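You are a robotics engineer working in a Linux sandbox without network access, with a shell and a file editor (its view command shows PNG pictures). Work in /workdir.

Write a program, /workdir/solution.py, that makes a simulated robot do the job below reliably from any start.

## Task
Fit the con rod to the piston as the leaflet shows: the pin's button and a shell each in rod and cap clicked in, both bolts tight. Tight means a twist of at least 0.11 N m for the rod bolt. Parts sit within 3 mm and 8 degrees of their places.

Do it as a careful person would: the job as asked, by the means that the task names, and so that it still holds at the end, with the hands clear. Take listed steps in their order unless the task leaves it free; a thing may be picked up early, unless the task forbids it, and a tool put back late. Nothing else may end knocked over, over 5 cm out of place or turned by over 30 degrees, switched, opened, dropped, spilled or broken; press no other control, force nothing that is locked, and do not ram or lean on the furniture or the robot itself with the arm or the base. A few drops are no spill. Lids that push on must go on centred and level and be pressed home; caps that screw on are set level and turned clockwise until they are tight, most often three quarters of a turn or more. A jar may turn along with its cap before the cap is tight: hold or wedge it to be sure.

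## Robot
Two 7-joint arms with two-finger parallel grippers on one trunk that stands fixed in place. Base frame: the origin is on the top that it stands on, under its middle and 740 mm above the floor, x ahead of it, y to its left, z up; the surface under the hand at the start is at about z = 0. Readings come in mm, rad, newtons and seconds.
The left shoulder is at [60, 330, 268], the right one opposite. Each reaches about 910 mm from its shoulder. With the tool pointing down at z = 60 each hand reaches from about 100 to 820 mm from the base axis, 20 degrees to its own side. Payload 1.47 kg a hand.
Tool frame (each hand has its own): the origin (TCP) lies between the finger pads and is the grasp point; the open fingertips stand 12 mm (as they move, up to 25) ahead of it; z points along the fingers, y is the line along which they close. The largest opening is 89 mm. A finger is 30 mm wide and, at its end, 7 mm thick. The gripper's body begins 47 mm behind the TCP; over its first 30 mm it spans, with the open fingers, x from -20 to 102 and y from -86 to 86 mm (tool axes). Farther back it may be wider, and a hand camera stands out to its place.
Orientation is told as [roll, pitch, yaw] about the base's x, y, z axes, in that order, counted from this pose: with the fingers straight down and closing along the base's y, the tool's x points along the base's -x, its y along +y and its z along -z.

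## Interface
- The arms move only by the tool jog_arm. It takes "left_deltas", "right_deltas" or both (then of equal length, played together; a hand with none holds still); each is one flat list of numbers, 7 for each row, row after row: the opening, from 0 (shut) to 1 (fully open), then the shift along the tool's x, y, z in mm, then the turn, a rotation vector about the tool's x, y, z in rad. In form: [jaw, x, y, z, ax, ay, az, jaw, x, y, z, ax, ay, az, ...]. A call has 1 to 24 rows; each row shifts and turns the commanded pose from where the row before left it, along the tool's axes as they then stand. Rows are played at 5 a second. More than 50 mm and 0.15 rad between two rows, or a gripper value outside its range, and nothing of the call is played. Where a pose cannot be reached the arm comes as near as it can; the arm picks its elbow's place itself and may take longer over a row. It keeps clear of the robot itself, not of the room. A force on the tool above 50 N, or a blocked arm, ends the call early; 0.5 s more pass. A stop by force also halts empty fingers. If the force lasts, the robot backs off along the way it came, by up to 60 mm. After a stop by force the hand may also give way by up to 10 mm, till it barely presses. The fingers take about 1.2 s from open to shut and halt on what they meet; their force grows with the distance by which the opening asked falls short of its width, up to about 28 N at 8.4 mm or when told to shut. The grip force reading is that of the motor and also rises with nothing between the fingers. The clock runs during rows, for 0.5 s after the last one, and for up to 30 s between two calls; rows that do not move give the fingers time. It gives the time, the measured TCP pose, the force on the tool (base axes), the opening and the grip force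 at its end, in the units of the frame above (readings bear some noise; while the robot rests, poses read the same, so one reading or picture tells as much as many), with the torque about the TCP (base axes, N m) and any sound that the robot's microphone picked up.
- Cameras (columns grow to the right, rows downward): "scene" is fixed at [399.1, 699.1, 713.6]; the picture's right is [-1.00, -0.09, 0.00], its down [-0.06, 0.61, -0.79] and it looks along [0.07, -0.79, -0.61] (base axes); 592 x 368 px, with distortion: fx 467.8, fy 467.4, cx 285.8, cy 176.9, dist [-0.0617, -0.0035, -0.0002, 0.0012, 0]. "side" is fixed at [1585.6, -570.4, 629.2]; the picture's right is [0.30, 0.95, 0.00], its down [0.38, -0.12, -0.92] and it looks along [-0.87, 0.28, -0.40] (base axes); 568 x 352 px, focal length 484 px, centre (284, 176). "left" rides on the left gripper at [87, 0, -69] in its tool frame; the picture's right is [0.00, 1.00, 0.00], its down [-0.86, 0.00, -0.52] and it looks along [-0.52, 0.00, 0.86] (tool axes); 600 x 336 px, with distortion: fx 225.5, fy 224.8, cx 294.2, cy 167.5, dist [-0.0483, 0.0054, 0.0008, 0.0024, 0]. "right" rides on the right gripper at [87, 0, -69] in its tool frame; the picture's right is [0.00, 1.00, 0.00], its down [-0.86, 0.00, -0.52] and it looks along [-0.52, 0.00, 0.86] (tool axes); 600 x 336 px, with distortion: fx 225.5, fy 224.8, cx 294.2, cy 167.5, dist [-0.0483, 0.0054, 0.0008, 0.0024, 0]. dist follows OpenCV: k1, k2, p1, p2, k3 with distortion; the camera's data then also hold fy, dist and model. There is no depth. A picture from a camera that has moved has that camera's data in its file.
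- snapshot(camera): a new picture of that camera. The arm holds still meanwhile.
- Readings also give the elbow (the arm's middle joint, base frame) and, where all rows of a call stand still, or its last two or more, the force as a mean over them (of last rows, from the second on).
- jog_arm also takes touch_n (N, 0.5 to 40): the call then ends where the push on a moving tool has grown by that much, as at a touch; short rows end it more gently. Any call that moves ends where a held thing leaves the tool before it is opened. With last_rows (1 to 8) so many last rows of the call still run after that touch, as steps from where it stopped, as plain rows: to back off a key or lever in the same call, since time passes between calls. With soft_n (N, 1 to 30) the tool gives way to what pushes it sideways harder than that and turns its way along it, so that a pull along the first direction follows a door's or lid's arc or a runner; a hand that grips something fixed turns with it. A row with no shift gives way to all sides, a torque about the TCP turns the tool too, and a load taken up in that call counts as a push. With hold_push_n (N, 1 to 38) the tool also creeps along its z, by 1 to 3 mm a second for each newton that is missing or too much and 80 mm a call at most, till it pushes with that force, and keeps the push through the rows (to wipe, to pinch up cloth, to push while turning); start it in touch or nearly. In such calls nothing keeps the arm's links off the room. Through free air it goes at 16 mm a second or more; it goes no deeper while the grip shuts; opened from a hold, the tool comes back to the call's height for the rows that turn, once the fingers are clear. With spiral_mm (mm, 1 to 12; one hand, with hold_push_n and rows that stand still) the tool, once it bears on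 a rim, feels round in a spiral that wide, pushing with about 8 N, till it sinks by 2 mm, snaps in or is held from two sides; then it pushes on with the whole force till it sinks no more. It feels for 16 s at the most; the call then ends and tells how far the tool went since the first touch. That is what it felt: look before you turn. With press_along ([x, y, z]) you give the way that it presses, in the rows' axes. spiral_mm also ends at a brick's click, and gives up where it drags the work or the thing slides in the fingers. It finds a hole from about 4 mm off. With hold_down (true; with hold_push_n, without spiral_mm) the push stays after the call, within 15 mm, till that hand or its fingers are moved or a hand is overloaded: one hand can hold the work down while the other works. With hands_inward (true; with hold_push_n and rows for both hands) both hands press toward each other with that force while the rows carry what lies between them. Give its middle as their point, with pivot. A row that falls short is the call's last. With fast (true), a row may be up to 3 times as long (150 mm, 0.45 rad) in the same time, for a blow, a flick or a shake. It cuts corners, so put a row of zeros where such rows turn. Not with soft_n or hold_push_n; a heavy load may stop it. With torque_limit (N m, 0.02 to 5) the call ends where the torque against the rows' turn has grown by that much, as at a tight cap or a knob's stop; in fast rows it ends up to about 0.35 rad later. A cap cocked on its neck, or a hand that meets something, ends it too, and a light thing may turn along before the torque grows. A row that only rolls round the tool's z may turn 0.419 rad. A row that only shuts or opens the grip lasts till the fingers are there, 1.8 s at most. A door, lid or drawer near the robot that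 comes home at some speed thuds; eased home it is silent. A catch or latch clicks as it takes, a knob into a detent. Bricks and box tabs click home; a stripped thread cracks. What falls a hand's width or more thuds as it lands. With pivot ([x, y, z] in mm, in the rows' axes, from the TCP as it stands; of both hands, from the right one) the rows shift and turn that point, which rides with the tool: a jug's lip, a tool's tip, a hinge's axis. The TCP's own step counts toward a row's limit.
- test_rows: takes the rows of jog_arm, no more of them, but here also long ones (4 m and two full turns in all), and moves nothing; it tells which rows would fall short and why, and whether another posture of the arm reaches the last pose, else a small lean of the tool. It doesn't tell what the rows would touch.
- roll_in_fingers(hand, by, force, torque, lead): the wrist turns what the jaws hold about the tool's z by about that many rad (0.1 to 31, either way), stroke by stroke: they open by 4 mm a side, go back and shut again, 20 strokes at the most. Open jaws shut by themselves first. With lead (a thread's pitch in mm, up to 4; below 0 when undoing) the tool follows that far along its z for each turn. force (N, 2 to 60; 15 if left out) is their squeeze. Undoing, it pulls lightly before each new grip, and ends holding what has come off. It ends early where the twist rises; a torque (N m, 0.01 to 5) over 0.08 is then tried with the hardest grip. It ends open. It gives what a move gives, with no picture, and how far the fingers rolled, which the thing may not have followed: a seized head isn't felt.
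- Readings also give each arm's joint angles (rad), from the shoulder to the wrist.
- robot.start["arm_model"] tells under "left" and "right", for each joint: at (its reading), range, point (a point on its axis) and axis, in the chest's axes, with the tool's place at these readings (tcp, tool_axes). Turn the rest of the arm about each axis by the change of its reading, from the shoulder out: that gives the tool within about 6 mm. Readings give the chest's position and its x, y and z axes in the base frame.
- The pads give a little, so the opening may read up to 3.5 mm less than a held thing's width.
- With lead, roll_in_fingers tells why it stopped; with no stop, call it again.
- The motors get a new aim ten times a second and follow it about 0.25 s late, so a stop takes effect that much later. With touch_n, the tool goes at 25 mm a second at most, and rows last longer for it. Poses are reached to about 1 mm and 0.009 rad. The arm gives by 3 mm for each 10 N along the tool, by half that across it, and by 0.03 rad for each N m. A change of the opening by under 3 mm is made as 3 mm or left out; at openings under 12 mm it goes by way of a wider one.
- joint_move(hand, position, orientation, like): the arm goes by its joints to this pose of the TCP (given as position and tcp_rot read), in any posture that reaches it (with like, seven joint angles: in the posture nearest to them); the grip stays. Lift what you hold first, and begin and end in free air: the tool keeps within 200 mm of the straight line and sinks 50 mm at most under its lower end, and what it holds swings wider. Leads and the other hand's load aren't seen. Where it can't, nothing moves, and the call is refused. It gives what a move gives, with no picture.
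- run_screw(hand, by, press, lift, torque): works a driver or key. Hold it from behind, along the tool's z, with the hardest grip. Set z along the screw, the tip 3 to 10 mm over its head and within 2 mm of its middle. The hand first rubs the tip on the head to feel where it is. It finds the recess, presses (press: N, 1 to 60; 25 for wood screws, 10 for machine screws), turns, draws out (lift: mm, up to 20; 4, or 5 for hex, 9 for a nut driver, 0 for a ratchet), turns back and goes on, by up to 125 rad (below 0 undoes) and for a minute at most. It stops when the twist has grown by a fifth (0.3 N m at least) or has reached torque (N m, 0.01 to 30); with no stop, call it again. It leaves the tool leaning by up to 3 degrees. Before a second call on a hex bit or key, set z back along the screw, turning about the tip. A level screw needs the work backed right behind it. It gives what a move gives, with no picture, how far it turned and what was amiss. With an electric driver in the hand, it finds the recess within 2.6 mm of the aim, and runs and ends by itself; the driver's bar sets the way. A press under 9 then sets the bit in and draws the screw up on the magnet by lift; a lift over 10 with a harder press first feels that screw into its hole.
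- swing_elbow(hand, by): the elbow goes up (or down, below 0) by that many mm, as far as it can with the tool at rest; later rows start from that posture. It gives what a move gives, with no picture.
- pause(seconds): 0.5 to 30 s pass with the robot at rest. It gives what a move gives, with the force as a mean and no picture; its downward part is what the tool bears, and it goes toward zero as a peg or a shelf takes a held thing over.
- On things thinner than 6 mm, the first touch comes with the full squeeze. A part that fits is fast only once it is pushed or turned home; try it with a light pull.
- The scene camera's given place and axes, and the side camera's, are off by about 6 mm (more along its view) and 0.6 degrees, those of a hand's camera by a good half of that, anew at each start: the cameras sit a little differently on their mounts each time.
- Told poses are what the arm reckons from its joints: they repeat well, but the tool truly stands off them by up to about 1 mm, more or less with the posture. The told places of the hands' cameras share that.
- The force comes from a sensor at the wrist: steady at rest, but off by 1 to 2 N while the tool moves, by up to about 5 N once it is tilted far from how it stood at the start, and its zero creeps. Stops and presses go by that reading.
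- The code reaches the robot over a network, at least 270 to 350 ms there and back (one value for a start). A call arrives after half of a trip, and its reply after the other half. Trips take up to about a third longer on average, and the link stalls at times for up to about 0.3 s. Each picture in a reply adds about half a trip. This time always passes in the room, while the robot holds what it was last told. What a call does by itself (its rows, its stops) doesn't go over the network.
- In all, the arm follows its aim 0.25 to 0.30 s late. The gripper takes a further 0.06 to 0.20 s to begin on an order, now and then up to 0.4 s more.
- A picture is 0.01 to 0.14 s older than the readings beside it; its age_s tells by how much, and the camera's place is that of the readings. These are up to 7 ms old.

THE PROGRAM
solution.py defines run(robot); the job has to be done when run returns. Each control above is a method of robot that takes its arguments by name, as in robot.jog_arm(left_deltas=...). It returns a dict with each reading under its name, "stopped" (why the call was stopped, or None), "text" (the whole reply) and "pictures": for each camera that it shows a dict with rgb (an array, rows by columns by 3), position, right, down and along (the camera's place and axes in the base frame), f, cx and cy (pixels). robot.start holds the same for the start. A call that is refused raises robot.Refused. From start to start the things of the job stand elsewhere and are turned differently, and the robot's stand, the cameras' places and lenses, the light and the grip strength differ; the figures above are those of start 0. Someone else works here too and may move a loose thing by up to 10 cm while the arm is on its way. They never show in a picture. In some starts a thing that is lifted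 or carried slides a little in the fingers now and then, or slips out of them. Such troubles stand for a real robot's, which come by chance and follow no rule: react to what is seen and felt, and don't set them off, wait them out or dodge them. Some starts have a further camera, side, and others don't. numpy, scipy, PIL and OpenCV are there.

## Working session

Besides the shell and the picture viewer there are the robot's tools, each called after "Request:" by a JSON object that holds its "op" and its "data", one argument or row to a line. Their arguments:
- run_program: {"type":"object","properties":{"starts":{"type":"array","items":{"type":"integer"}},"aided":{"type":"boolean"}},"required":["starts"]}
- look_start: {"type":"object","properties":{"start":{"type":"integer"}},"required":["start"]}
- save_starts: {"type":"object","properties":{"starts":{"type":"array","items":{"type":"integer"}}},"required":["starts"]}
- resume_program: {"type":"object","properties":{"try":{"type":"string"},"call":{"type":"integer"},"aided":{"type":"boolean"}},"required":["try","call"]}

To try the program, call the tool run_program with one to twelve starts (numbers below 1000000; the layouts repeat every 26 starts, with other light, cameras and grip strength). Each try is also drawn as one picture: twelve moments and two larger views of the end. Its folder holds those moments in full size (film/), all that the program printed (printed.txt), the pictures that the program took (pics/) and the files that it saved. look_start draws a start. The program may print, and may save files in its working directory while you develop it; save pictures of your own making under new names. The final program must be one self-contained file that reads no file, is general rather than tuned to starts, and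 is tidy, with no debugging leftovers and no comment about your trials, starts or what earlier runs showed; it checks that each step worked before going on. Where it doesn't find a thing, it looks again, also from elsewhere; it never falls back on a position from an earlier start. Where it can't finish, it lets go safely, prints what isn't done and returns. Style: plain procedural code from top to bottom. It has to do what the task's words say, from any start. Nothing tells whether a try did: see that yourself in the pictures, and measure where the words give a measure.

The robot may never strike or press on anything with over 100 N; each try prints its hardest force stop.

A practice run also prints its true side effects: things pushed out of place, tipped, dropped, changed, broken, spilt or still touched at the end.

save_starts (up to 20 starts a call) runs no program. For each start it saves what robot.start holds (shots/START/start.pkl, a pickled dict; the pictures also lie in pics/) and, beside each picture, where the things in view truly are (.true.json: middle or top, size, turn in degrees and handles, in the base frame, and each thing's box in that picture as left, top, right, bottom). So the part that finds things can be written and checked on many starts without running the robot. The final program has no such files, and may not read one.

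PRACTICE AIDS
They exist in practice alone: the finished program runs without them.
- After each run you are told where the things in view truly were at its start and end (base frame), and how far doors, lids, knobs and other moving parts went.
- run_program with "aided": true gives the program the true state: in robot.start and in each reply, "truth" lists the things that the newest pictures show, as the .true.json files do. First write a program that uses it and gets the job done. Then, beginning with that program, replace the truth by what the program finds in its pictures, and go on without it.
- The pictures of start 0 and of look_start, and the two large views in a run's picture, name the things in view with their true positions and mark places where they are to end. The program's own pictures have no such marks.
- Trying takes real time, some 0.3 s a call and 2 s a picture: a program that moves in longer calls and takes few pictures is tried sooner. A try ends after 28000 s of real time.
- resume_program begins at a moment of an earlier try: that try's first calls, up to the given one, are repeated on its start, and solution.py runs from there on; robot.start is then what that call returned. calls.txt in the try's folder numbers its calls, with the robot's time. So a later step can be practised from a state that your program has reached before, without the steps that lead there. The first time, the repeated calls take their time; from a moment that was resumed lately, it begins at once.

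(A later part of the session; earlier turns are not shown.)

```bash
cd /workdir && cat src/65_fit_in.py src/70_job.py
```

```text
# ----------------------------------------------------------------------------------------------
# Putting parts into their seats
# ----------------------------------------------------------------------------------------------
# How far each thing in the fixture may have shifted and turned since it was last seen, along and about its own axes.
PLAY = {"fixture": ((0, 0, 0), (0, 0, 0)), "piston": ((0.3, 0.3, 0), (0, 0, 1.0)), "rod": ((0.5, 0.7, 0.5), (0.4, 0.4, 1.0)),
        "pin": ((0.3, 0.3, 1.0), (0, 0, 0)), "lined cap": ((0.5, 0.5, 0.5), (0.5, 0.5, 1.0))}
# For each part: the push at which its way in ends (N), how far beyond that end it is told to go, and how far short it may stop (mm).
STROKES = {"rod": (6, 5, 9), "pin": (6, 0, 4), "button": (5, 3, 5.5), "dowel": (4, 3, 2.5), "copper shell": (4, 3, 2.5),
           "bright shell": (4, 3, 2.5), "lined cap": (7, 5, 2.5), "bolt": (5, 0, 8)}
LEADING = {**{kind: (0, 0, 0) for kind in STROKES}, "pin": (0, 0, -31.3), "dowel": (0, 0, -8), "bolt": (0, 0, -47.7)}
ASSEMBLY = ("piston", "rod", "lined cap")


def fitted(name):
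    return S["fitted"][name][1]


def set_fitted(name, kind, T):
    S["fitted"][name] = kind, T
    if kind in ("rod", "lined cap", "bolt"):
        S["obstacles"][name] = boxes(kind, T)


def fitted_prisms(but=None):
    return [p for name, (kind, T) in S["fitted"].items() if name not in ("leaflet", but) for p in placed(T, PRISMS[kind])]


def refresh(view):
    """Fits the things in the fixture to a view, and gives the shift by which this arm in this posture sees them all."""
    names = [name for name in PLAY if name in S["fitted"]]
    blocks = [freedoms(view["tool"][:3, 3], np.eye(3), (0.8, 0.8, 0.8), (0.15, 0.15, 0.15))]
    blocks += [freedoms(fitted(name)[:3, 3], fitted(name)[:3, :3], *PLAY[name]) for name in names]

    def only(*numbers):
        return np.concatenate([ways * (number in numbers) for number, ways in enumerate(blocks)])

    sights = [(view, SHAPES[name], fitted(name), only(0, number), view["gripper"] + fitted_prisms(name)) for number, name in enumerate(names, 1)]
    amount, quality = max((align(sights, search) for search in (False, True)), key=lambda found: found[1])
    if quality < 0.15:
        return np.eye(4)
    for number, name in enumerate(names, 1):
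        set_fitted(name, name, displaced(fitted(name), amount @ only(number)))
    return displaced(view["tool"], amount @ only(0)) @ inv(view["tool"])


def in_fixture(name, offset):
    """A seat on a thing in the fixture: a function that gives its pose, as a view shows it if one is passed."""
    return lambda view=None: (refresh(view) if view else np.eye(4)) @ fitted(name) @ offset


def in_cap(view=None):
    """The seat of the shell in the cap, which lies on the bench."""
    cap = find("cap")
    if view:
        seen = judge([read_bench(view)], cap)
        if seen and seen["score"] < 0.12:
            review([view], centre(cap), 130)
            raise Trouble("the cap is not where it was")
        set_loose([seen if seen and part is cap else part for part in S["loose"]])
    return known("cap")["T"] @ UPSIDE_DOWN


def near_things():
    """What the fingers may touch at a seat."""
    return [*ASSEMBLY, *(part["name"] for part in S["loose"] if part["kind"] == "cap")]


def feel(hand, way, push, radius):
    """Presses along a way and feels round in a spiral until what the hand holds sinks in."""
    play(hand, [np.r_[S["jaw"][hand], np.zeros(6)]] * 2, hold_push_n=push, spiral_mm=radius, press_along=(way @ pose(hand)[:3, :3]).tolist())
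    S["aim"][hand] = pose(hand)


def snapped():
    return any("snap" in sound or "click" in sound for sound in S["heard"])


def lead_in(hand, kind, seat, spin):
    """Aims what a hand holds at its seat and leads it in; tells whether it went in, or else draws it back."""
    way, (push, beyond, slack) = WAYS[kind], STROKES[kind]
    there = seat()

    def tool_at(station):
        return there @ spin @ station @ inv(S["held"][hand]["part"])

    def short():
        return (inv(there) @ pose(hand) @ S["held"][hand]["part"])[2, 3] - way[-1][2, 3]

    for attempt in range(3):
        for _ in range(3):
            glide(hand, tool_at(way[0]), step=12, touch_n=12)
            there = seat(examine(hand))
            if np.all(np.less(gap_between(pose(hand), tool_at(way[0])), (3, 0.06))):
                break
        glide(hand, tool_at(way[0]))
        if len(way) > 2 and line(hand, tool_at(way[1]), step=8, touch_n=6):
            continue
        settle(hand, tool_at(way[-2]), apply(S["held"][hand]["part"], LEADING[kind]))
        play(hand, rows_between(hand, tool_at(way[-2]), tool_at(shift(z=-beyond) @ way[-1]), 3), touch_n=push)
        if short() > slack and kind != "rod":
            feel(hand, -there[:3, 2], push + 2, 2.5 + attempt)
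        for firm in (12, 17) if kind == "button" and short() <= slack else ():
            if not snapped():
                line(hand, moved(pose(hand), -(firm + 6) * there[:3, 2]), step=2, touch_n=firm)
        if short() <= slack:
            return True
        glide(hand, moved(commanded(hand), (way[-2][2, 3] - way[-1][2, 3] - short() + 6) * there[:3, 2]), step=6)
    glide(hand, tool_at(way[0]), step=12)
    return False


def insert(kind, seat):
    """Fetches a part, leads it into its seat and lets go; gives the hand, drawn back, and where the part was left.

    A part that will not go in is put down, to be taken anew. One that slips out at its seat may have fallen into it."""
    option = fetch(kind, seat(), near_things())
    hand, S["heard"] = take_up(option), []
    try:
        went_in = lead_in(hand, kind, seat, option["turn"])
    except Trouble:
        if hand in S["held"]:
            raise
        went_in = True
    if not went_in:
        glide(hand, option["poses"][0], step=12)
        put_down(hand, prospects(kind, seat(), near_things()))
        raise Trouble(f"the {kind} did not go into its seat")
    left_at = pose(hand) @ S["held"][hand]["part"] if hand in S["held"] else seat() @ option["turn"] @ WAYS[kind][-1]
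    let_go(hand, option["hold"]["open"])
    glide(hand, pose(hand) @ shift(z=-55), step=12)
    S["to fit"].remove(kind)
    return hand, left_at


def missing(kind, seat):
    """Notes that a part is not in its seat after all, and gives the trouble to raise."""
    S["to fit"].append(kind)
    lose(kind, seat()[:3, 3])
    return Trouble(f"the {kind} is not in its seat")


def insert_and_look(kind, seat, spread):
    """Inserts a large part, looks whether it is in its seat, and notes where it stands."""
    hand, T = insert(kind, seat)
    view = look(hand)
    there = seat(view)
    seen, quality = fit([view], SHAPES[kind], T, freedoms(apply(T, MIDDLE[kind]), there[:3, :3], *spread), fitted_prisms())
    if quality < 0.2:
        raise missing(kind, seat)
    T = inv(there) @ seen
    set_fitted(kind, kind, seat() @ (T if T[0, 0] > 0 else T @ HALF_TURN))
    if norm(T[:3, 3]) > 5:
        raise Hopeless(f"the {kind} does not sit right")


def fingertips(point, tilts=(0,), closing=EX):
    """Ways to set shut fingers on a point of a part."""
    return holds(point, closing, -EZ, 0, 0, tilts, margin=0)


def press(kind, seat, tips, start, push):
    """Presses shut fingertips on a part along its seat's axis, from so far out; tells how far short of its place it then is."""
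    way, touched = [shift(z=start), shift()], [*near_things(), *S["fitted"]]
    option = cheapest([{**o, "cost": o["cost"] + hold["cost"]} for hold in tips for o in place_options(seat(), SPINS[kind], way, hold, touched)])
    if not option:
        raise Hopeless(f"no hand gets to the {kind} to press it")
    set_gap(option["hand"], 0)
    hand, first = take_up(option), option["poses"][0]
    there = seat(look(hand))
    aim, end = (there @ option["turn"] @ station @ inv(option["hold"]["part"]) for station in way)
    glide(hand, aim, step=12, touch_n=12)
    settle(hand, aim)
    rows = rows_between(hand, aim, moved(end, -(push + 3) * there[:3, 2]), 3)
    if not play(hand, rows[:int(start / 3) - 2], touch_n=push):
        play(hand, rows[int(start / 3) - 2:], touch_n=push)
    short = (pose(hand)[:3, 3] - end[:3, 3]) @ there[:3, 2]
    glide(hand, aim, first, step=10)
    if short < -4:
        raise missing(kind, seat)
    return short


def click_home(kind, seat, tips, push):
    """Presses a part, more firmly each time, until it has been heard to snap in and stands home."""
    for extra in (0, 3, 6):
        short = press(kind, seat, tips, 14, push + extra)
        if snapped() and short < 3:
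            return
    if short > 1.2:
        raise Hopeless(f"the {kind} did not click in")


def tighten(name, seat):
    """Turns a bolt down by its head, and tells whether the twist rose to what is asked."""
    hold = holds((0, 0, 13.8), EX, -EZ, 11, 15, (0,), margin=6)[0]
    option = cheapest(place_options(seat(), SPINS["bolt"], [shift(z=45), shift()], hold, [*ASSEMBLY, name]))
    if not option:
        raise Hopeless(f"no hand gets to the {name}")
    set_gap(option["hand"], hold["open"])
    hand = take_up(option)
    glide(hand, option["poses"][1])
    there = seat(look(hand))
    proud = (inv(seat()) @ fitted(name))[2, 3]
    grasp = there @ option["turn"] @ inv(hold["part"])
    glide(hand, moved(grasp, (proud + 22) * EZ))
    settle(hand, moved(grasp, (proud + 22) * EZ))
    for _ in range(5):
        line(hand, moved(grasp, proud * EZ), step=3, touch_n=5)
        reply = call("roll_in_fingers", hand=hand, by=20, force=15, torque=0.16, lead=1.25)
        S["aim"][hand], S["jaw"][hand] = pose(hand), reading(hand, "finger_gap") / FULL_GAP
        tight = "rose to the torque" in (reply["stopped"] or "")
        set_gap(hand, hold["open"])
        if tight:
            break
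        proud = max(proud - 3.2, 0)
    glide(hand, moved(pose(hand), 50 * EZ), step=12)
    return tight


# ----------------------------------------------------------------------------------------------
# The job
# ----------------------------------------------------------------------------------------------
def begin(robot):
    """Takes in the start, sets each hand's camera right on its own fingers, and gives the views so far."""
    S.update({"robot": robot, "reply": robot.start, "obstacles": robot_obstacles(), "unknown height": 270.0, "fitted": {},
              "loose": [], "dropped": set(), "last seen": {}, "held": {}, "heard": [], "failures": 0, "left": {}, "jaw": {hand: 1.0 for hand in HANDS},
              "to fit": ["rod", "pin", "button", "dowel", "dowel", "copper shell", "bright shell", "cap", "bolt", "bolt"]})
    pictures = robot.start["pictures"]
    S["aim"] = {hand: pose(hand) for hand in HANDS}
    S["told mount"] = {hand: inv(pose(hand)) @ told_camera(pictures[hand]) for hand in HANDS}
    S["mount"] = dict(S["told mount"])
    views = [hand_view(name, picture) if name in HANDS else read_picture(picture, told_camera(picture)) for name, picture in pictures.items()]
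    for hand in HANDS:
        own = [view for view in views if view.get("hand") == hand]
        glide(hand, moved(pose(hand), max(345 - pose(hand)[2, 3], 0) * EZ), step=40)
        for gap in (45, 14):
            set_gap(hand, gap)
            own.append(look(hand))
        calibrate_on_fingers(own)
        views += own[1:]
    return views


def survey(views):
    """Finds the fixture, the piston, the leaflet and the loose parts."""
    F = rough_fixture(views)[0]
    for height in (430, 480, 530):
        set_fixture(F)
        choose_parking()
        views = views + tour([apply(F, (u, v, 0)) for u in (-330, 0, 330) for v in (-100, 200)], height)
        hand_views = [view for view in views if "hand" in view]
        seen, quality = calibrate_on_fixture(hand_views, rough_fixture(views)[0])
        agrees, F = gap_between(seen, F)[0] < 60 and quality > 0.3, seen
        if agrees:
            break
    else:
        raise Trouble("the fixture was not found")
    set_fixture(F)
    piston = fit(hand_views, SHAPES["piston"], F, freedoms(F[:3, 3], np.eye(3), (0.5, 0.5, 0), (0, 0, 2)), placed(F, PRISMS["fixture"]))[0]
    S["fitted"] = {"fixture": ("fixture", F), "piston": ("piston", piston)}
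    hand_views = [view for view in hand_views if not 30 < view["gap"] < 60]
    leaflet, score = find_leaflet(hand_views)
    if score > 1:
        S["fitted"]["leaflet"] = ("leaflet", leaflet)
        S["obstacles"]["leaflet"] = [block(leaflet, (-215, -100 + 0.72 * z, z), (215, 100, z + 30)) for z in range(0, 270, 30)]
    S["unknown height"] = 0.0
    review(hand_views)
    return views


def inserted(name, kind, seat):
    """Inserts a part unless an earlier try has, and gives how far out of its seat it was left."""
    if name not in S["left"] or S["to fit"].count(kind) > S["left"][name][1]:
        left_at = insert(kind, seat)[1]
        S["left"][name] = (inv(seat()) @ left_at)[2, 3], S["to fit"].count(kind)
    return S["left"][name][0]


def fit_rod():
    insert_and_look("rod", in_fixture("fixture", shift(z=SPLIT_HEIGHT)), ((0.7, 1, 1), (0.7, 0.7, 1.5)))


def fit_pin():
    seat = in_fixture("piston", shift(z=BORE_HEIGHT) @ ALONG_Y)
    proud = inserted("pin", "pin", seat)
    for push in (8, 12, 16):
        proud = press("pin", seat, fingertips((0, 7.5, 31.3), (45, 60, 32, 75, 88)), proud + 8, push)
        if proud < 3:
            return set_fitted("pin", "pin", seat())
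    raise Hopeless("the pin does not go home")


def fit_button():
    seat = in_fixture("piston", shift(0, -21.3, BORE_HEIGHT) @ ALONG_Y)
    inserted("button", "button", seat)
    click_home("button", seat, fingertips((0, 0, 20), (45, 60, 32, 75, 88)), 5 if snapped() else 12)
    set_fitted("button", "button", seat())


def fit_dowel(side):
    name, seat = f"dowel {side}", in_fixture("rod", shift(side * BOLT_SPAN, 0, 2))
    inserted(name, "dowel", seat)
    if all(press("dowel", seat, fingertips((0, 0, 8)), 14, push) > 2.5 for push in (4, 10)):
        raise Hopeless("a dowel does not go down into its seat")
    set_fitted(name, "dowel", seat())


def fit_shell(kind, seat):
    inserted(kind, kind, seat)
    click_home(kind, seat, rolled(fingertips((0, 0, -16.6), closing=EY), (0, 12, -12)), 30)


def fit_copper_shell():
    fit_shell("copper shell", in_fixture("rod", np.eye(4)))
    set_fitted("copper shell", "copper shell", fitted("rod"))


def fit_bright_shell():
    fit_shell("bright shell", in_cap)
    S["to fit"][S["to fit"].index("cap")] = "lined cap"
    set_loose([{**part, "kind": "lined cap"} if part["kind"] == "cap" else part for part in S["loose"]])


def fit_cap():
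    insert_and_look("lined cap", in_fixture("rod", np.eye(4)), ((0.7, 0.7, 1), (1.5, 1.5, 1.5)))


def bolt_seat(side):
    return in_fixture("lined cap", shift(side * BOLT_SPAN, 0, CAP_HEIGHT))


def set_bolt(side):
    """Puts a bolt into its hole if it is not there, and feels how far it stands out."""
    name, seat = f"bolt {side}", bolt_seat(side)
    start = (inv(seat()) @ S["fitted"].pop(name)[1])[2, 3] if name in S["fitted"] else inserted(name, "bolt", seat)
    proud = press("bolt", seat, fingertips((0, 0, 13.8)), start + 9, 4)
    set_fitted(name, "bolt", seat() @ shift(z=max(proud, 0)))
    return proud


def tighten_bolt(side):
    if f"bolt {side}" not in S["fitted"]:
        set_bolt(side)
    tight = tighten(f"bolt {side}", bolt_seat(side))
    if set_bolt(side) > 2 or not tight:
        raise Trouble("the bolt is not tight yet")


STEPS = [("the rod in the piston", fit_rod), ("the pin", fit_pin), ("the pin's button", fit_button),
         ("the first dowel", fit_dowel, -1), ("the second dowel", fit_dowel, 1), ("the shell in the rod", fit_copper_shell),
         ("the shell in the cap", fit_bright_shell), ("the cap on the rod", fit_cap), ("the first bolt", set_bolt, -1),
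         ("the second bolt", set_bolt, 1), ("tightening the first bolt", tighten_bolt, -1), ("tightening the second bolt", tighten_bolt, 1)]


def do_step(name, step, *given):
    for failures in range(12):
        S["failures"] = failures
        try:
            return step(*given)
        except Trouble as trouble:
            print(f"{name}: {trouble}; trying again")
    raise Hopeless("it failed too often")


def clear_hands():
    """Puts down what is still held and takes the hands away from the work."""
    for hand in sorted(HANDS, key=lambda hand: hand not in S["held"]):
        for _ in range(3):
            try:
                if hand in S["held"]:
                    put_down(hand)
                park(hand)
                break
            except (Trouble, Hopeless) as trouble:
                print(f"clearing the {hand} hand: {trouble}")


def run(robot):
    done = 0
    try:
        survey(begin(robot))
        for step in STEPS:
            do_step(*step)
            done += 1
        print("The rod is fitted to the piston.")
    except (Trouble, Hopeless) as trouble:
        print(f"Stopped: {trouble}. Not done:", ", ".join(step[0] for step in STEPS[done:]))
    if "parking" in S:
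        clear_hands()
```

Request:
{"op": "run_program", "data": {
  "starts": [0,1,3,4,5,6],
  "aided": true
}}

```text
start 0: the program ran to its end; ended at 989 s after 425 calls; force stops 0; side effects: none; picture: runs/028_start0/film.png
truly, at the start (base frame, mm): con rod middle [558.0, -296.0, 12.0], turned 38.0 degrees; gudgeon pin middle [312.0, 0.0, 26.0], turned 135.0 degrees; rod cap middle [756.0, -351.0, 17.0], turned 142.0 degrees; ring dowel middle [226.0, -247.0, 8.0], turned 140.0 degrees; ring dowel middle [98.0, 160.0, 8.0], turned 62.0 degrees; pin button middle [392.0, -16.0, 10.0], turned -61.0 degrees; copper bearing shell middle [462.0, -362.0, 13.0], turned 91.0 degrees; bright bearing shell middle [493.0, -473.0, 13.0], turned 122.0 degrees; rod bolt middle [286.0, -64.0, 6.0], turned -26.0 degrees; rod bolt middle [485.0, -121.0, 6.0], turned 53.0 degrees; leaflet middle [357.0, -551.0, 133.0], turned 137.0 degrees; slipper piston middle [382.0, -184.0, 45.0], turned 135.0 degrees
truly, at the end (base frame, mm): con rod middle [381.0, -184.0, 115.0], turned -45.0 degrees; gudgeon pin middle [382.0, -184.0, 54.0], turned 134.0 degrees; rod cap middle [381.0, -184.0, 211.0], turned -45.0 degrees; pin button middle [405.0, -161.0, 54.0], turned -45.0 degrees; copper bearing shell middle [381.0, -184.0, 181.0], turned 135.0 degrees; bright bearing shell middle [381.0, -184.0, 207.0], turned -45.0 degrees; rod bolt middle [357.0, -160.0, 218.0], turned 146.0 degrees; rod bolt middle [405.0, -208.0, 211.0], turned 155.0 degrees; leaflet middle [357.0, -551.0, 133.0], turned 137.0 degrees
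Stopped: no hand gets to the bolt to press it. Not done: tightening the first bolt, tightening the second bolt

start 1: the program ran to its end; ended at 799 s after 401 calls; force stops 0; side effects: none; picture: runs/028_start1/film.png
truly, at the start (base frame, mm): con rod middle [628.0, -359.0, 12.0], turned 35.0 degrees; gudgeon pin middle [382.0, -71.0, 26.0], turned 135.0 degrees; rod cap middle [497.0, -486.0, 17.0], turned -173.0 degrees; ring dowel middle [520.0, -72.0, 8.0], turned 145.0 degrees; ring dowel middle [331.0, -118.0, 8.0], turned -25.0 degrees; pin button middle [428.0, -384.0, 10.0], turned 86.0 degrees; copper bearing shell middle [695.0, -688.0, 13.0], turned -157.0 degrees; bright bearing shell middle [641.0, -179.0, 13.0], turned -3.0 degrees; rod bolt middle [408.0, 50.0, 6.0], turned 0.0 degrees; rod bolt middle [512.0, -163.0, 6.0], turned 74.0 degrees; leaflet middle [347.0, -629.0, 133.0], turned 129.0 degrees; slipper piston middle [453.0, -255.0, 45.0], turned 135.0 degrees
truly, at the end (base frame, mm): con rod middle [452.0, -254.0, 115.0], turned 136.0 degrees; gudgeon pin middle [452.0, -255.0, 53.0], turned 135.0 degrees; rod cap middle [497.0, -486.0, 17.0], turned -173.0 degrees; ring dowel middle [477.0, -278.0, 196.0], turned 134.0 degrees; pin button middle [475.0, -232.0, 54.0], turned -45.0 degrees; copper bearing shell middle [452.0, -254.0, 181.0], turned -44.0 degrees; bright bearing shell middle [276.0, 64.0, 11.0], turned -60.0 degrees; rod bolt middle [408.0, 50.0, 6.0], turned 0.0 degrees; rod bolt middle [512.0, -163.0, 6.0], turned 74.0 degrees; leaflet middle [347.0, -629.0, 133.0], turned 129.0 degrees
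the pin's button: the button has left the fingers; trying again
the shell in the cap: the bright shell has left the fingers; trying again
the shell in the cap: the bright shell has left the fingers; trying again
Stopped: there is no way to put the bright shell down. Not done: the shell in the cap, the cap on the rod, the first bolt, the second bolt, tightening the first bolt, tightening the second bolt

start 3: the program ran to its end; ended at 1067 s after 497 calls; force stops 1, the hardest at 50 N; side effects: none; picture: runs/028_start3/film.png
truly, at the start (base frame, mm): con rod middle [664.0, -318.0, 12.0], turned 19.0 degrees; gudgeon pin middle [382.0, -71.0, 26.0], turned 135.0 degrees; rod cap middle [592.0, -595.0, 17.0], turned -9.0 degrees; ring dowel middle [222.0, -289.0, 8.0], turned 118.0 degrees; ring dowel middle [175.0, 82.0, 8.0], turned -13.0 degrees; pin button middle [348.0, -138.0, 10.0], turned -27.0 degrees; copper bearing shell middle [456.0, -435.0, 13.0], turned -21.0 degrees; bright bearing shell middle [692.0, -664.0, 13.0], turned -67.0 degrees; rod bolt middle [349.0, -7.0, 6.0], turned -13.0 degrees; rod bolt middle [344.0, -297.0, 7.0], turned 59.0 degrees; leaflet middle [410.0, -677.0, 133.0], turned 125.0 degrees; slipper piston middle [453.0, -255.0, 45.0], turned 135.0 degrees
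truly, at the end (base frame, mm): con rod middle [453.0, -255.0, 115.0], turned 134.0 degrees; gudgeon pin middle [452.0, -255.0, 53.0], turned 135.0 degrees; rod cap middle [453.0, -255.0, 211.0], turned 134.0 degrees; ring dowel middle [477.0, -279.0, 196.0], turned -155.0 degrees; ring dowel middle [429.0, -230.0, 196.0], turned -64.0 degrees; pin button middle [475.0, -232.0, 54.0], turned 135.0 degrees; copper bearing shell middle [453.0, -255.0, 181.0], turned -46.0 degrees; bright bearing shell middle [453.0, -255.0, 207.0], turned 134.0 degrees; rod bolt middle [429.0, -230.0, 218.0], turned 147.0 degrees; rod bolt middle [477.0, -279.0, 211.0], turned -112.0 degrees; leaflet middle [410.0, -677.0, 133.0], turned 125.0 degrees
the rod in the piston: the rod has left the fingers; trying again
the first dowel: the dowel is not where it was; trying again
the shell in the rod: the copper shell has left the fingers; trying again
Stopped: no hand gets to the bolt to press it. Not done: tightening the first bolt, tightening the second bolt

start 4: the program ran to its end; ended at 973 s after 450 calls; force stops 0; side effects: none; picture: runs/028_start4/film.png
truly, at the start (base frame, mm): con rod middle [627.0, -265.0, 12.0], turned 58.0 degrees; gudgeon pin middle [312.0, 0.0, 26.0], turned 135.0 degrees; rod cap middle [466.0, -349.0, 17.0], turned -53.0 degrees; ring dowel middle [268.0, 85.0, 8.0], turned -30.0 degrees; pin button middle [167.0, 96.0, 10.0], turned 153.0 degrees; copper bearing shell middle [787.0, -306.0, 13.0], turned 143.0 degrees; bright bearing shell middle [534.0, -111.0, 13.0], turned -131.0 degrees; rod bolt middle [79.0, 185.0, 6.0], turned -131.0 degrees; rod bolt middle [228.0, -169.0, 6.0], turned -42.0 degrees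; slipper piston middle [382.0, -184.0, 45.0], turned 135.0 degrees; leaflet middle [349.0, -596.0, 133.0], turned 154.0 degrees
truly, at the end (base frame, mm): con rod middle [382.0, -183.0, 115.0], turned -45.0 degrees; gudgeon pin middle [382.0, -183.0, 54.0], turned 134.0 degrees; rod cap middle [382.0, -183.0, 211.0], turned -44.0 degrees; pin button middle [405.0, -161.0, 54.0], turned -45.0 degrees; copper bearing shell middle [382.0, -183.0, 181.0], turned 135.0 degrees; bright bearing shell middle [382.0, -183.0, 207.0], turned 136.0 degrees; rod bolt middle [358.0, -159.0, 218.0], turned 86.0 degrees; rod bolt middle [406.0, -207.0, 211.0], turned 125.0 degrees; leaflet middle [349.0, -596.0, 133.0], turned 154.0 degrees
the shell in the cap: the bright shell is not where it was; trying again
Stopped: no hand gets to the bolt to press it. Not done: tightening the first bolt, tightening the second bolt

start 5: the program ran to its end; ended at 1096 s after 498 calls; force stops 0; side effects: none; picture: runs/028_start5/film.png
truly, at the start (base frame, mm): con rod middle [642.0, -225.0, 12.0], turned 45.0 degrees; gudgeon pin middle [312.0, 0.0, 26.0], turned 135.0 degrees; rod cap middle [345.0, -321.0, 17.0], turned 172.0 degrees; ring dowel middle [370.0, -31.0, 8.0], turned 153.0 degrees; ring dowel middle [203.0, 47.0, 8.0], turned 76.0 degrees; pin button middle [272.0, -98.0, 10.0], turned 55.0 degrees; copper bearing shell middle [391.0, -408.0, 13.0], turned 142.0 degrees; bright bearing shell middle [514.0, -89.0, 13.0], turned 100.0 degrees; rod bolt middle [205.0, 130.0, 6.0], turned 89.0 degrees; rod bolt middle [201.0, -157.0, 6.0], turned -97.0 degrees; slipper piston middle [382.0, -184.0, 45.0], turned 135.0 degrees; leaflet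 middle [398.0, -631.0, 133.0], turned 129.0 degrees
truly, at the end (base frame, mm): con rod middle [381.0, -184.0, 115.0], turned -46.0 degrees; gudgeon pin middle [381.0, -184.0, 53.0], turned 134.0 degrees; rod cap middle [381.0, -184.0, 211.0], turned -46.0 degrees; pin button middle [405.0, -161.0, 54.0], turned 135.0 degrees; copper bearing shell middle [381.0, -184.0, 181.0], turned 134.0 degrees; bright bearing shell middle [381.0, -184.0, 207.0], turned -46.0 degrees; rod bolt middle [358.0, -159.0, 218.0], turned 147.0 degrees; rod bolt middle [405.0, -208.0, 211.0], turned 131.0 degrees; leaflet middle [398.0, -631.0, 133.0], turned 129.0 degrees
a view is left out: the right arm was stopped on its way (stopped (right hand): the arm was blocked; the commanded pose is now the measured one)
the rod in the piston: the rod has left the fingers; trying again
the first dowel: the fingers did not get hold of the dowel; trying again
the shell in the cap: the bright shell has left the fingers; trying again
Stopped: no hand gets to the bolt to press it. Not done: tightening the first bolt, tightening the second bolt

start 6: the program ran to its end; ended at 1038 s after 488 calls; force stops 1, the hardest at 50 N; side effects: none; picture: runs/028_start6/film.png
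truly, at the start (base frame, mm): con rod middle [644.0, -412.0, 12.0], turned 56.0 degrees; gudgeon pin middle [382.0, -71.0, 26.0], turned 135.0 degrees; rod cap middle [507.0, -602.0, 17.0], turned -39.0 degrees; ring dowel middle [310.0, -107.0, 8.0], turned 98.0 degrees; ring dowel middle [497.0, -136.0, 8.0], turned 121.0 degrees; pin button middle [376.0, -394.0, 10.0], turned 162.0 degrees; copper bearing shell middle [599.0, -558.0, 13.0], turned 94.0 degrees; bright bearing shell middle [637.0, -204.0, 13.0], turned -39.0 degrees; rod bolt middle [562.0, -160.0, 6.0], turned -3.0 degrees; rod bolt middle [278.0, -72.0, 6.0], turned 141.0 degrees; leaflet middle [314.0, -641.0, 133.0], turned 136.0 degrees; slipper piston middle [453.0, -255.0, 45.0], turned 135.0 degrees
truly, at the end (base frame, mm): con rod middle [452.0, -255.0, 115.0], turned 135.0 degrees; gudgeon pin middle [452.0, -255.0, 53.0], turned 134.0 degrees; rod cap middle [452.0, -255.0, 211.0], turned 135.0 degrees; ring dowel middle [428.0, -231.0, 196.0], turned 99.0 degrees; ring dowel middle [476.0, -279.0, 196.0], turned 77.0 degrees; pin button middle [475.0, -232.0, 54.0], turned -45.0 degrees; copper bearing shell middle [452.0, -255.0, 181.0], turned 135.0 degrees; bright bearing shell middle [452.0, -255.0, 207.0], turned 135.0 degrees; rod bolt middle [428.0, -231.0, 218.0], turned 87.0 degrees; rod bolt middle [476.0, -279.0, 211.0], turned 107.0 degrees; leaflet middle [314.0, -641.0, 133.0], turned 136.0 degrees
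the shell in the cap: the bright shell has left the fingers; trying again
Stopped: no hand gets to the bolt to press it. Not done: tightening the first bolt, tightening the second bolt
```

```bash
cd /workdir && cat src/20_world.py src/30_motion.py
```

```text
# ----------------------------------------------------------------------------------------------
# What the arms must keep clear of. An obstacle is an upright rounded box: (pose, half size, radius).
# ----------------------------------------------------------------------------------------------
S = {}  # everything that is known about the robot and the bench during a run


def block(T, low, high):
    low, high = np.array(low, float), np.array(high, float)
    return T @ frame((low + high) / 2), np.abs(high - low) / 2, 0.0


def drum(T, radius, low, high):
    return T @ shift(z=(low + high) / 2), np.array([0, 0, (high - low) / 2]), float(radius)


def robot_obstacles():
    world, mast = np.eye(4), shift(-8, 0, 100) @ turn(EY, rad(-13))
    found = {"mast": [drum(world, 46, 0, 48), drum(world, 36, 48, 88), block(world, (-92, -24, 84), (72, 24, 110)),
                      drum(mast, 22, 0, 900), block(mast, (-60, -90, 640), (70, 90, 900))]}
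    for hand in HANDS:
        foot = frame(SHOULDER[hand] * [1, 1, 0])
        found[hand + " pedestal"] = [drum(foot, 65, 0, 14), drum(foot, 47, 0, 215), block(foot, (-95, -15, 20), (0, 15, 60))]
    return found


def bench_obstacles(F):
    """The fixture and what is fixed to the bench with it; F is the fixture's pose."""
    posts = [block(F, (-96, -57, 0), (96, 57, 11))] + [drum(F @ shift(s * 82, t * 43), 7, 0, 18) for s in (-1, 1) for t in (-1, 1)]
    for s in (-1, 1):
        posts += [block(F, (s * 56.5, -16, 0), (s * 71, 16, 171)), block(F, (s * 29.5, -16, 163), (s * 60, 16, 171)),
                  block(F, (s * 34, -16, 171), (s * 72, 16, 185))]
    piston = [drum(F, 50, 0, 22), drum(F, 42, 0, 35), block(F, (-30, -33, 0), (30, 42, 72)),
              block(F, (-42, -32, 0), (-25, 32, 78)), block(F, (25, -32, 0), (42, 32, 78))]
    holders = [block(F, (164, -94, 0), (196, -66, 21)), block(F, (180, 36, 0), (320, 64, 3)),
               drum(F @ shift(198, 50), 10, 0, 18), drum(F @ shift(250, 50), 9, 0, 36), drum(F @ shift(302, 50), 9, 0, 36),
               block(F, (-432, 32, 0), (-277, 48, 14))]
    return {"posts": posts, "piston": piston, "holders": holders, "wall": [block(F, (-1500, 535, -10), (1500, 700, 1500)), block(F, (-1500, 515, 500), (1500, 700, 1500))],
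            "cartons": [block(F, (355, 360, 0), (900, 535, 75))]}


def distances(points, obstacles):
    """Signed distance from each point (... x 3) to the nearest of the obstacles."""
    flat = points.reshape(-1, 3).astype(np.float32)
    nearest = np.full(len(flat), 200.0, np.float32)
    low, high = flat.min(axis=0), flat.max(axis=0)
    for T, half, radius in obstacles:
        span = np.abs(T[:3, :3]) @ (half + [radius, radius, 0]) + 110
        if np.any(T[:3, 3] - span > high) or np.any(T[:3, 3] + span < low):
            continue
        x, y, z = np.abs(T[:3, :3].T.astype(np.float32) @ (flat - T[:3, 3].astype(np.float32)).T) - half[:, None].astype(np.float32)
        side = np.hypot(np.maximum(x, 0), np.maximum(y, 0)) + np.minimum(np.maximum(x, y), 0) - radius
        nearest = np.minimum(nearest, np.hypot(np.maximum(side, 0), np.maximum(z, 0)) + np.minimum(np.maximum(side, z), 0))
    return nearest.reshape(points.shape[:-1])


def obstacles(skip=()):
    return [solid for name, solids in S["obstacles"].items() if name not in skip for solid in solids]


def tip(gap):
    """How far the fingertips stand ahead of the TCP at this opening."""
    return -30 + np.sqrt(55.0 ** 2 - (gap / 2 - 8.9) ** 2)


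def gripper_balls(gap):
    """Balls (x, y, z, radius) in the tool frame that cover the gripper and its camera."""
    y, z = gap / 2, tip(gap)
    elbow = np.array([np.interp(gap, (0, 24, 89), (39, 49, 73)), np.interp(gap, (0, 24, 89), (-45, -50, -68))])
    joint = np.array([y + 11, z - 46])
    balls = []
    for s in (-1, 1):
        balls += [(x, s * (y + 3.2), z - d, 3.2) for x in (-12, -4, 4, 12) for d in (3, 10, 18, 26, 35)]
        balls += [(x, s * (y + 8), z - d, 4) for x in (-6, 6) for d in (14, 23, 32)]
        balls += [(x, s * joint[0], joint[1], 8) for x in (-8, 8)]
        balls += [(0, s * p[0], p[1], 10) for p in (elbow, (2 * elbow + joint) / 3, (elbow + 2 * joint) / 3)]
        balls += [(x, s * 38, -60, 17) for x in (-5, 15)] + [(4, s * 27, -88, 31), (2, s * 18, -122, 37)]
        balls += [(-44, s * 9, d, 16) for d in (-92, -112)] + [(x, s * 7, d, 15) for x, d in ((88, -88), (96, -79))]
    balls += [(5, s * 12, -70, 26) for s in (-1, 1)]
    return np.array(balls + [(48, 0, -114, 10), (66, 0, -102, 10), (0, 0, -160, 41)], float)


ARM_BALLS = np.array([(0, 0, 0, -10, 54), (0, 0, 62, 0, 54), (1, 0, 55, 75, 56), (1, 0, 5, 135, 56), (2, 15, 0, 220, 54),
                      (3, 0, 40, 0, 56), (3, 0, -40, 0, 56), (3, -50, 0, 40, 58), (3, -77, 0, 105, 48), (3, -77, 0, 165, 45),
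                      (4, 0, 0, -115, 46), (4, 0, 0, -60, 52), (5, 0, 22, 0, 46), (5, 0, -22, 0, 46), (5, -40, 0, 5, 46),
                      (5, -76, 0, 0, 44), (5, -76, 0, 45, 41)], float)


def arm_balls(hand, q):
    """Centres of the balls that cover the arm at joint vectors q, and the tool's rotations and places."""
    Rs, ps = links(hand, q)
    side = np.array([1, MIRROR[hand][0], 1])
    return np.stack([ps[int(b[0])] + Rs[int(b[0])] @ (b[1:4] * side) for b in ARM_BALLS], axis=1), Rs[6], ps[6]


def whole_arm(hand):
    """Balls that cover an arm as it stands, with its gripper and what that holds."""
    centres, R, p = arm_balls(hand, joints(hand)[None])
    tool = tool_balls(hand)
    return np.concatenate([np.c_[centres[0], ARM_BALLS[:, 4]], np.c_[tool[:, :3] @ R[0].T + p[0], tool[:, 3]]])


def tool_balls(hand):
    """A coarse cover of the gripper as it is, with its load."""
    balls = gripper_balls(reading(hand, "finger_gap"))
    fingers = [(0, s * (reading(hand, "finger_gap") / 2 + 4), z, 19) for s in (-1, 1) for z in (12, -12)]
    return np.concatenate([balls[balls[:, 3] >= 10], fingers, S["held"][hand]["balls"] if hand in S["held"] else np.zeros((0, 4))])


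def apart(centres, radii, balls):
    """Least gap between sets of balls (n x m x 3, m) and other balls (k x 4), for each of the n sets."""
    gaps = cdist(centres.reshape(-1, 3), balls[:, :3]) - balls[:, 3]
    return (gaps.min(axis=1).reshape(centres.shape[:2]) - radii).min(axis=1)


def arm_room(hand, q, other=None):
    """Clearance of the links at joint vectors q from the bench, the rest of the robot and each other."""
    centres, R, p = arm_balls(hand, q)
    radii = ARM_BALLS[:, 4]
    room = np.minimum(distances(centres, obstacles([hand + " pedestal"])), centres[:, :, 2]) - radii
    room[:, :2] += 30
    own = np.minimum((distances(centres[:, 7:], S["obstacles"][hand + " pedestal"]) - radii[7:]).min(axis=1),
                     (distances(centres[:, 2:], S["obstacles"]["mast"] + S["obstacles"][OTHER[hand] + " pedestal"]) - radii[2:]).min(axis=1) - 26)
    hand_balls = np.array([(0, s * y, z, r) for s in (-1, 1) for y, z, r in ((32, 0, 28), (50, -66, 36))] + [(0, 0, -130, 50), (92, 0, -83, 24)], float)
    far = np.concatenate([centres[:, 10:], p[:, None] + hand_balls[:, :3] @ np.swapaxes(R, 1, 2)], axis=1)
    gaps = norm(far[:, :, None] - centres[:, None, :12], axis=3) - np.r_[radii[10:], hand_balls[:, 3]][:, None] - radii[:12]
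    folded = np.minimum(gaps[:, :, :4].min(axis=(1, 2)) - 26, gaps[:, 7:, 4:].min(axis=(1, 2)) - 2)
    room = np.minimum(np.minimum(room.min(axis=1), own), folded)
    if other is None:
        return room
    return np.minimum(room, apart(np.concatenate([centres, far[:, 7:]], axis=1), np.r_[radii, hand_balls[:, 3] + 10], other) - 26)


def tool_room(poses, balls, skip=(), other=None):
    """Clearance of balls that ride on the tool at these poses: from obstacles, and from the bench top."""
    poses = np.asarray(poses)
    centres = poses[:, None, :3, 3] + balls[:, :3] @ np.swapaxes(poses[:, :3, :3], 1, 2)
    room = (distances(centres, obstacles(skip)) - balls[:, 3]).min(axis=1)
    if other is not None:
        room = np.minimum(room, apart(centres, balls[:, 3], other))
    return room, (centres[:, :, 2] - balls[:, 3]).min(axis=1)


def reading(hand, name):
    return S["reply"][hand + "_" + name]


def joints(hand):
    return np.array(reading(hand, "joint angles")) * MIRROR[hand]


# ----------------------------------------------------------------------------------------------
# Moving the arms
# ----------------------------------------------------------------------------------------------
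FULL_GAP = 89.0
RANDOM = np.random.default_rng(0)


class Trouble(Exception):
    """A step did not work and has to be looked at again."""


class Hopeless(Exception):
    """A step cannot be done."""


def pose(hand):
    return frame(reading(hand, "position"), Rotation.from_euler("xyz", reading(hand, "tcp_rot")).as_matrix() @ DOWN)


def force(hand):
    return np.array(reading(hand, "contact_force"))


def call(name, **given):
    S["reply"] = getattr(S["robot"], name)(**given)
    S["heard"] += [line for line in S["reply"]["text"].splitlines() if line.startswith("heard")]
    for hand, held in list(S["held"].items()):
        if reading(hand, "finger_gap") < held["width"] - 7:
            del S["held"][hand]
            S["aim"][hand] = pose(hand)
            lose(held["kind"], apply(pose(hand) @ held["part"], MIDDLE[held["kind"]]))
            rest(1.0)
            raise Trouble(f"the {held['kind']} has left the fingers")
    return S["reply"]


def lose(kind, place):
    """Notes that a part has to be looked for around a place, lying any way."""
    S["dropped"].add(kind)
    S["last seen"][kind] = place


def rest(seconds=0.5):
    call("pause", seconds=seconds)


def commanded(hand):
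    """The pose that the hand was last told, or the measured one if a stop has changed that."""
    aim, now = S["aim"][hand], pose(hand)
    off, askew = gap_between(aim, now)
    return frame(aim[:3, 3] if off < 1.0 else now[:3, 3], aim[:3, :3] if askew < 0.011 else now[:3, :3])


def rows_between(hand, A, B, step, twist=0.12):
    distance, angle = gap_between(A, B)
    count = max(1, int(np.ceil(max(distance / step, angle / twist))))
    stations = [blend(A, B, s) for s in np.linspace(0, 1, count + 1)]
    steps = [inv(a) @ b for a, b in zip(stations, stations[1:])]
    return [np.r_[S["jaw"][hand], D[:3, 3], rotvec(D[:3, :3])] for D in steps]


def play(hand, rows, **options):
    """Plays rows and tells why they stopped, or None."""
    for first in range(0, len(rows), 24):
        stopped = call("jog_arm", **{hand + "_deltas": np.ravel(rows[first:first + 24]).tolist()}, **options)["stopped"]
        if stopped:
            S["aim"][hand] = pose(hand)
            return stopped
    return None


def line(hand, *poses, step=20.0, **options):
    """Leads the tool straight through the poses and tells why it stopped, or None."""
    path = [commanded(hand), *poses]
    S["aim"][hand] = poses[-1]
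    return play(hand, [row for A, B in zip(path, path[1:]) for row in rows_between(hand, A, B, step)], **options)


def glide(hand, *poses, step=20.0, **options):
    """A straight move through free air, which has to arrive."""
    stopped = line(hand, *poses, step=step, **options)
    if not stopped and gap_between(pose(hand), poses[-1])[0] > 1.5:
        stopped = line(hand, poses[-1], step=step, **options)
    if stopped or gap_between(pose(hand), poses[-1])[0] > 4:
        raise Trouble(f"the {hand} hand did not arrive ({stopped})")


def settle(hand, T, point=(0, 0, 0)):
    """Trims the hand's place until a point that rides on it stands where the pose T puts it."""
    for _ in range(2):
        error = apply(T, point) - apply(pose(hand), point)
        if not 0.35 < norm(error) < 4:
            return
        play(hand, [np.r_[S["jaw"][hand], error @ T[:3, :3], 0, 0, 0]])


def set_gap(hand, gap):
    """Drives the fingers to an opening and gives the opening that they came to."""
    S["jaw"][hand] = float(np.clip(gap / FULL_GAP, 0, 1))
    play(hand, [np.r_[S["jaw"][hand], np.zeros(6)]] * 2)
    return reading(hand, "finger_gap")


def dense(poses, step, twist):
    found = [poses[0]]
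    for A, B in zip(poses, poses[1:]):
        distance, angle = gap_between(A, B)
        count = max(1, int(np.ceil(max(distance / step, angle / twist))))
        found += [blend(A, B, s) for s in np.linspace(0, 1, count + 1)[1:]]
    return found


def travel(q, goal):
    """A measure of the joints' way from postures to a goal."""
    return np.abs(q - goal) @ [1, 1, 1, 1, 0.7, 0.8, 0.3]


def course(hand, poses, start=None, other=None, toward=None):
    """Costs and postures at the first pose from which the arm can lead the tool through all of them, best first.

    Ways with a part in the hand count most: the way here if it has one, or the way on toward a posture.
    From a given start, the arm may use up some of its margins."""
    other = S["parked"][OTHER[hand]] if other is None else other
    first = q = postures(hand, poses[0], 72) if start is None else start[None]
    cost = np.zeros(len(q))
    for T in dense(poses, 45, 0.25):
        if not len(q):
            break
        q, arrived = follow(hand, q, T)
        room, free = arm_room(hand, q, other), joint_room(q)
        strain = (2 * np.maximum(1 - room / 40, 0) ** 2 + 2 * np.maximum(1 - free / 0.45, 0) ** 2
                  + 3 * np.maximum(1.0 - q[:, 3], 0) + 3 * np.maximum(0.35 - np.abs(np.sin(q[:, 5])), 0)
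                  + np.maximum(450 - links(hand, q)[1][3][:, 2], 0) / 120 + np.maximum(np.abs(q[:, [0, 2]]) - 1.6, 0).sum(axis=1))
        good = arrived & (room > 0) & (free > 0.1) if start is None else arrived & (room > -12) & (free > 0.02)
        first, q, cost = first[good], q[good], np.maximum(cost, strain)[good]
    cost += (0.15 if hand in S["held"] else 0.04) * travel(first, joints(hand)) + (0 if toward is None else 0.15 * travel(first, toward))
    cost += max((SHOULDER[hand][1] - poses[0][1, 3]) / SHOULDER[hand][1] - 1, 0)
    order = np.argsort(cost)
    return cost[order], first[order]


def joint_path(hand, goal, leeway):
    """Joint vectors that lead from where the arm stands to the goal with room to spare, or None.

    The tool rises by no more than the leeway above the higher end, and keeps well over the bench if that is small."""
    other, balls = whole_arm(OTHER[hand]), tool_balls(hand)

    def rooms(q):
        Rs, ps = links(hand, q)
        poses = np.tile(np.eye(4), (len(q), 1, 1))
        poses[:, :3, :3], poses[:, :3, 3] = Rs[6], ps[6]
        room, height = tool_room(poses, balls, other=other)
        ease = np.minimum(100 * joint_room(q), (ps[3][:, 2] - 360) / 3)
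        return np.c_[arm_room(hand, q, other), ease], np.minimum(room, height - S["unknown height"]), ps[6]

    ends = np.array([joints(hand), goal])
    arm_ends, tool_ends, places = rooms(ends)
    edge = min(apply(inv(S["F"]), places)[:, 1].min() - 25, -100 - leeway / 2)

    def reach(a, b):
        """The share of the way from a to b that is free."""
        shares = np.linspace(0, 1, int(np.abs(b - a).max() / 0.035) + 2)
        q = a + shares[:, None] * (b - a)
        arm, tool, place = rooms(q)
        bad = np.any(arm < np.minimum((arm_ends - 1 + 15 * np.abs(q[:, None] - ends).max(axis=2)[..., None]).min(axis=1), 22), axis=1)
        bad |= tool < np.minimum((tool_ends - 2 + 0.2 * cdist(place, places)).min(axis=1), 35)
        bad |= (place[:, 2] > places[:, 2].max() + leeway) | (apply(inv(S["F"]), place)[:, 1] < edge)
        return shares[max(bad.argmax() - 3, 0)] if bad.any() else 1.0

    trees = [[[q]] for q in ends]
    for tree in trees:
        for _ in range(4):
            q = tree[-1][-1]
            raised, arrived = follow(hand, q[None], moved(tool_pose(hand, q), 60 * EZ))
            if arrived[0] and joint_room(raised[0]) > 0.03 and reach(q, raised[0]) == 1:
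                tree.append(tree[-1] + [raised[0]])
    path = next((a + b[::-1] for a in trees[0] for b in trees[1] if reach(a[-1], b[-1]) == 1), None)
    for attempt in range(500):
        if path:
            break
        aim = ends[0] + RANDOM.uniform() * (ends[1] - ends[0]) + RANDOM.normal(size=7) * (0.5 + attempt / 200)
        aim, grown = np.clip(aim, Q_LOW + 0.25, Q_HIGH - 0.25), {}
        for side in (attempt % 2, 1 - attempt % 2):
            branch = min(trees[side], key=lambda b: norm(b[-1] - aim))
            share = reach(branch[-1], aim)
            if share == 0:
                break
            aim = branch[-1] + share * (aim - branch[-1])
            grown[side] = branch + [aim]
            trees[side].append(grown[side])
        if len(grown) == 2 and share == 1:
            path = grown[0] + grown[1][-2::-1]
    short = path and [path[0]]
    while path and len(path) > 1:
        path = path[next(i for i in range(len(path) - 1, 0, -1) if i == 1 or reach(path[0], path[i]) == 1):]
        short.append(path[0])
    return short


def euler(T):
    R = T[:3, :3] @ DOWN
    yaw = np.arctan2(R[1, 0], R[0, 0])
    R = rot(-yaw * EZ) @ R
    return [float(a) for a in (np.arctan2(-R[1, 2], R[1, 1]), np.arctan2(-R[2, 0], R[0, 0]), yaw)]


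def swing(hand, a, b):
    """One straight stretch in joint space, in pieces that the robot takes as they are."""
    if np.max(np.abs(b - a) * [1, 1, 1, 1, 1, 1, 0.5]) < 0.7:
        T = tool_pose(hand, b)
        try:
            stopped = call("joint_move", hand=hand, position=T[:3, 3].tolist(), orientation=euler(T), like=(b * MIRROR[hand]).tolist())["stopped"]
            S["aim"][hand] = T
            if stopped:
                raise Trouble(f"the {hand} arm was stopped on its way ({stopped})")
            return norm(np.subtract(*arm_balls(hand, np.array([joints(hand), b]))[0]), axis=1).max() < 50 and np.abs(joints(hand) - b).max() < 0.6
        except S["robot"].Refused:
            if np.abs(b - a).max() < 0.12:
                return False
    return swing(hand, a, (a + b) / 2) and swing(hand, (a + b) / 2, b)


def go(hand, choices):
    """Takes the arm through free air to the first of these postures that it finds a way to."""
    for leeway in (130, 260, 2000) if hand in S["held"] else (2000,):
        for goal in choices[:12:3]:
            path = joint_path(hand, goal, leeway)
            if path and all(swing(hand, a, b) for a, b in zip(path, path[1:]) if np.abs(b - a).max() > 0.004):
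                return
    raise Trouble(f"the {hand} arm found no way")


def arm_cover(hand, q):
    """Balls that cover an arm and its open gripper in a posture."""
    centres, R, p = arm_balls(hand, q[None])
    tool = np.array([(0, s * 45, -25, 50) for s in (-1, 1)] + [(0, 0, -110, 65), (90, 0, -83, 28)], float)
    return np.concatenate([np.c_[centres[0], ARM_BALLS[:, 4]], np.c_[tool[:, :3] @ R[0].T + p[0], tool[:, 3]]])


def choose_parking():
    """For each arm a posture in which it keeps out of the other's way."""
    S["parked"] = {hand: arm_cover(hand, joints(hand))[:2] for hand in HANDS}
    S["parking"] = {}
    busy = np.array([S["F"][:2, 3], (300, 0)])
    for hand in HANDS:
        found = []
        for angle in rad(np.arange(-150, 151, 30)):
            T = frame(SHOULDER[hand] + 260 * heading(angle) + 170 * EZ, rot(angle * EZ) @ DOWN)
            if tool_room([T], gripper_balls(FULL_GAP))[0][0] > 30:
                cost, q = course(hand, [T])
                found += [(c + 4 * np.exp(-cdist(arm_cover(hand, p)[4:, :2], busy) / 250).mean(axis=0).sum(), p) for c, p in zip(cost[:8], q)]
        S["parking"][hand] = np.array([p for _, p in sorted(found, key=lambda entry: entry[0])])
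    S["parked"] = {hand: arm_cover(hand, S["parking"][hand][0]) for hand in HANDS}


def park(hand):
    if np.abs(joints(hand) - S["parking"][hand][0]).max() > 0.3:
        go(hand, S["parking"][hand])


def take_up(option):
    """Brings a hand to the first pose of an option, with the other arm out of the way."""
    hand = option["hand"]
    if OTHER[hand] not in S["held"]:
        park(OTHER[hand])
    go(hand, option["postures"])
    return hand
```

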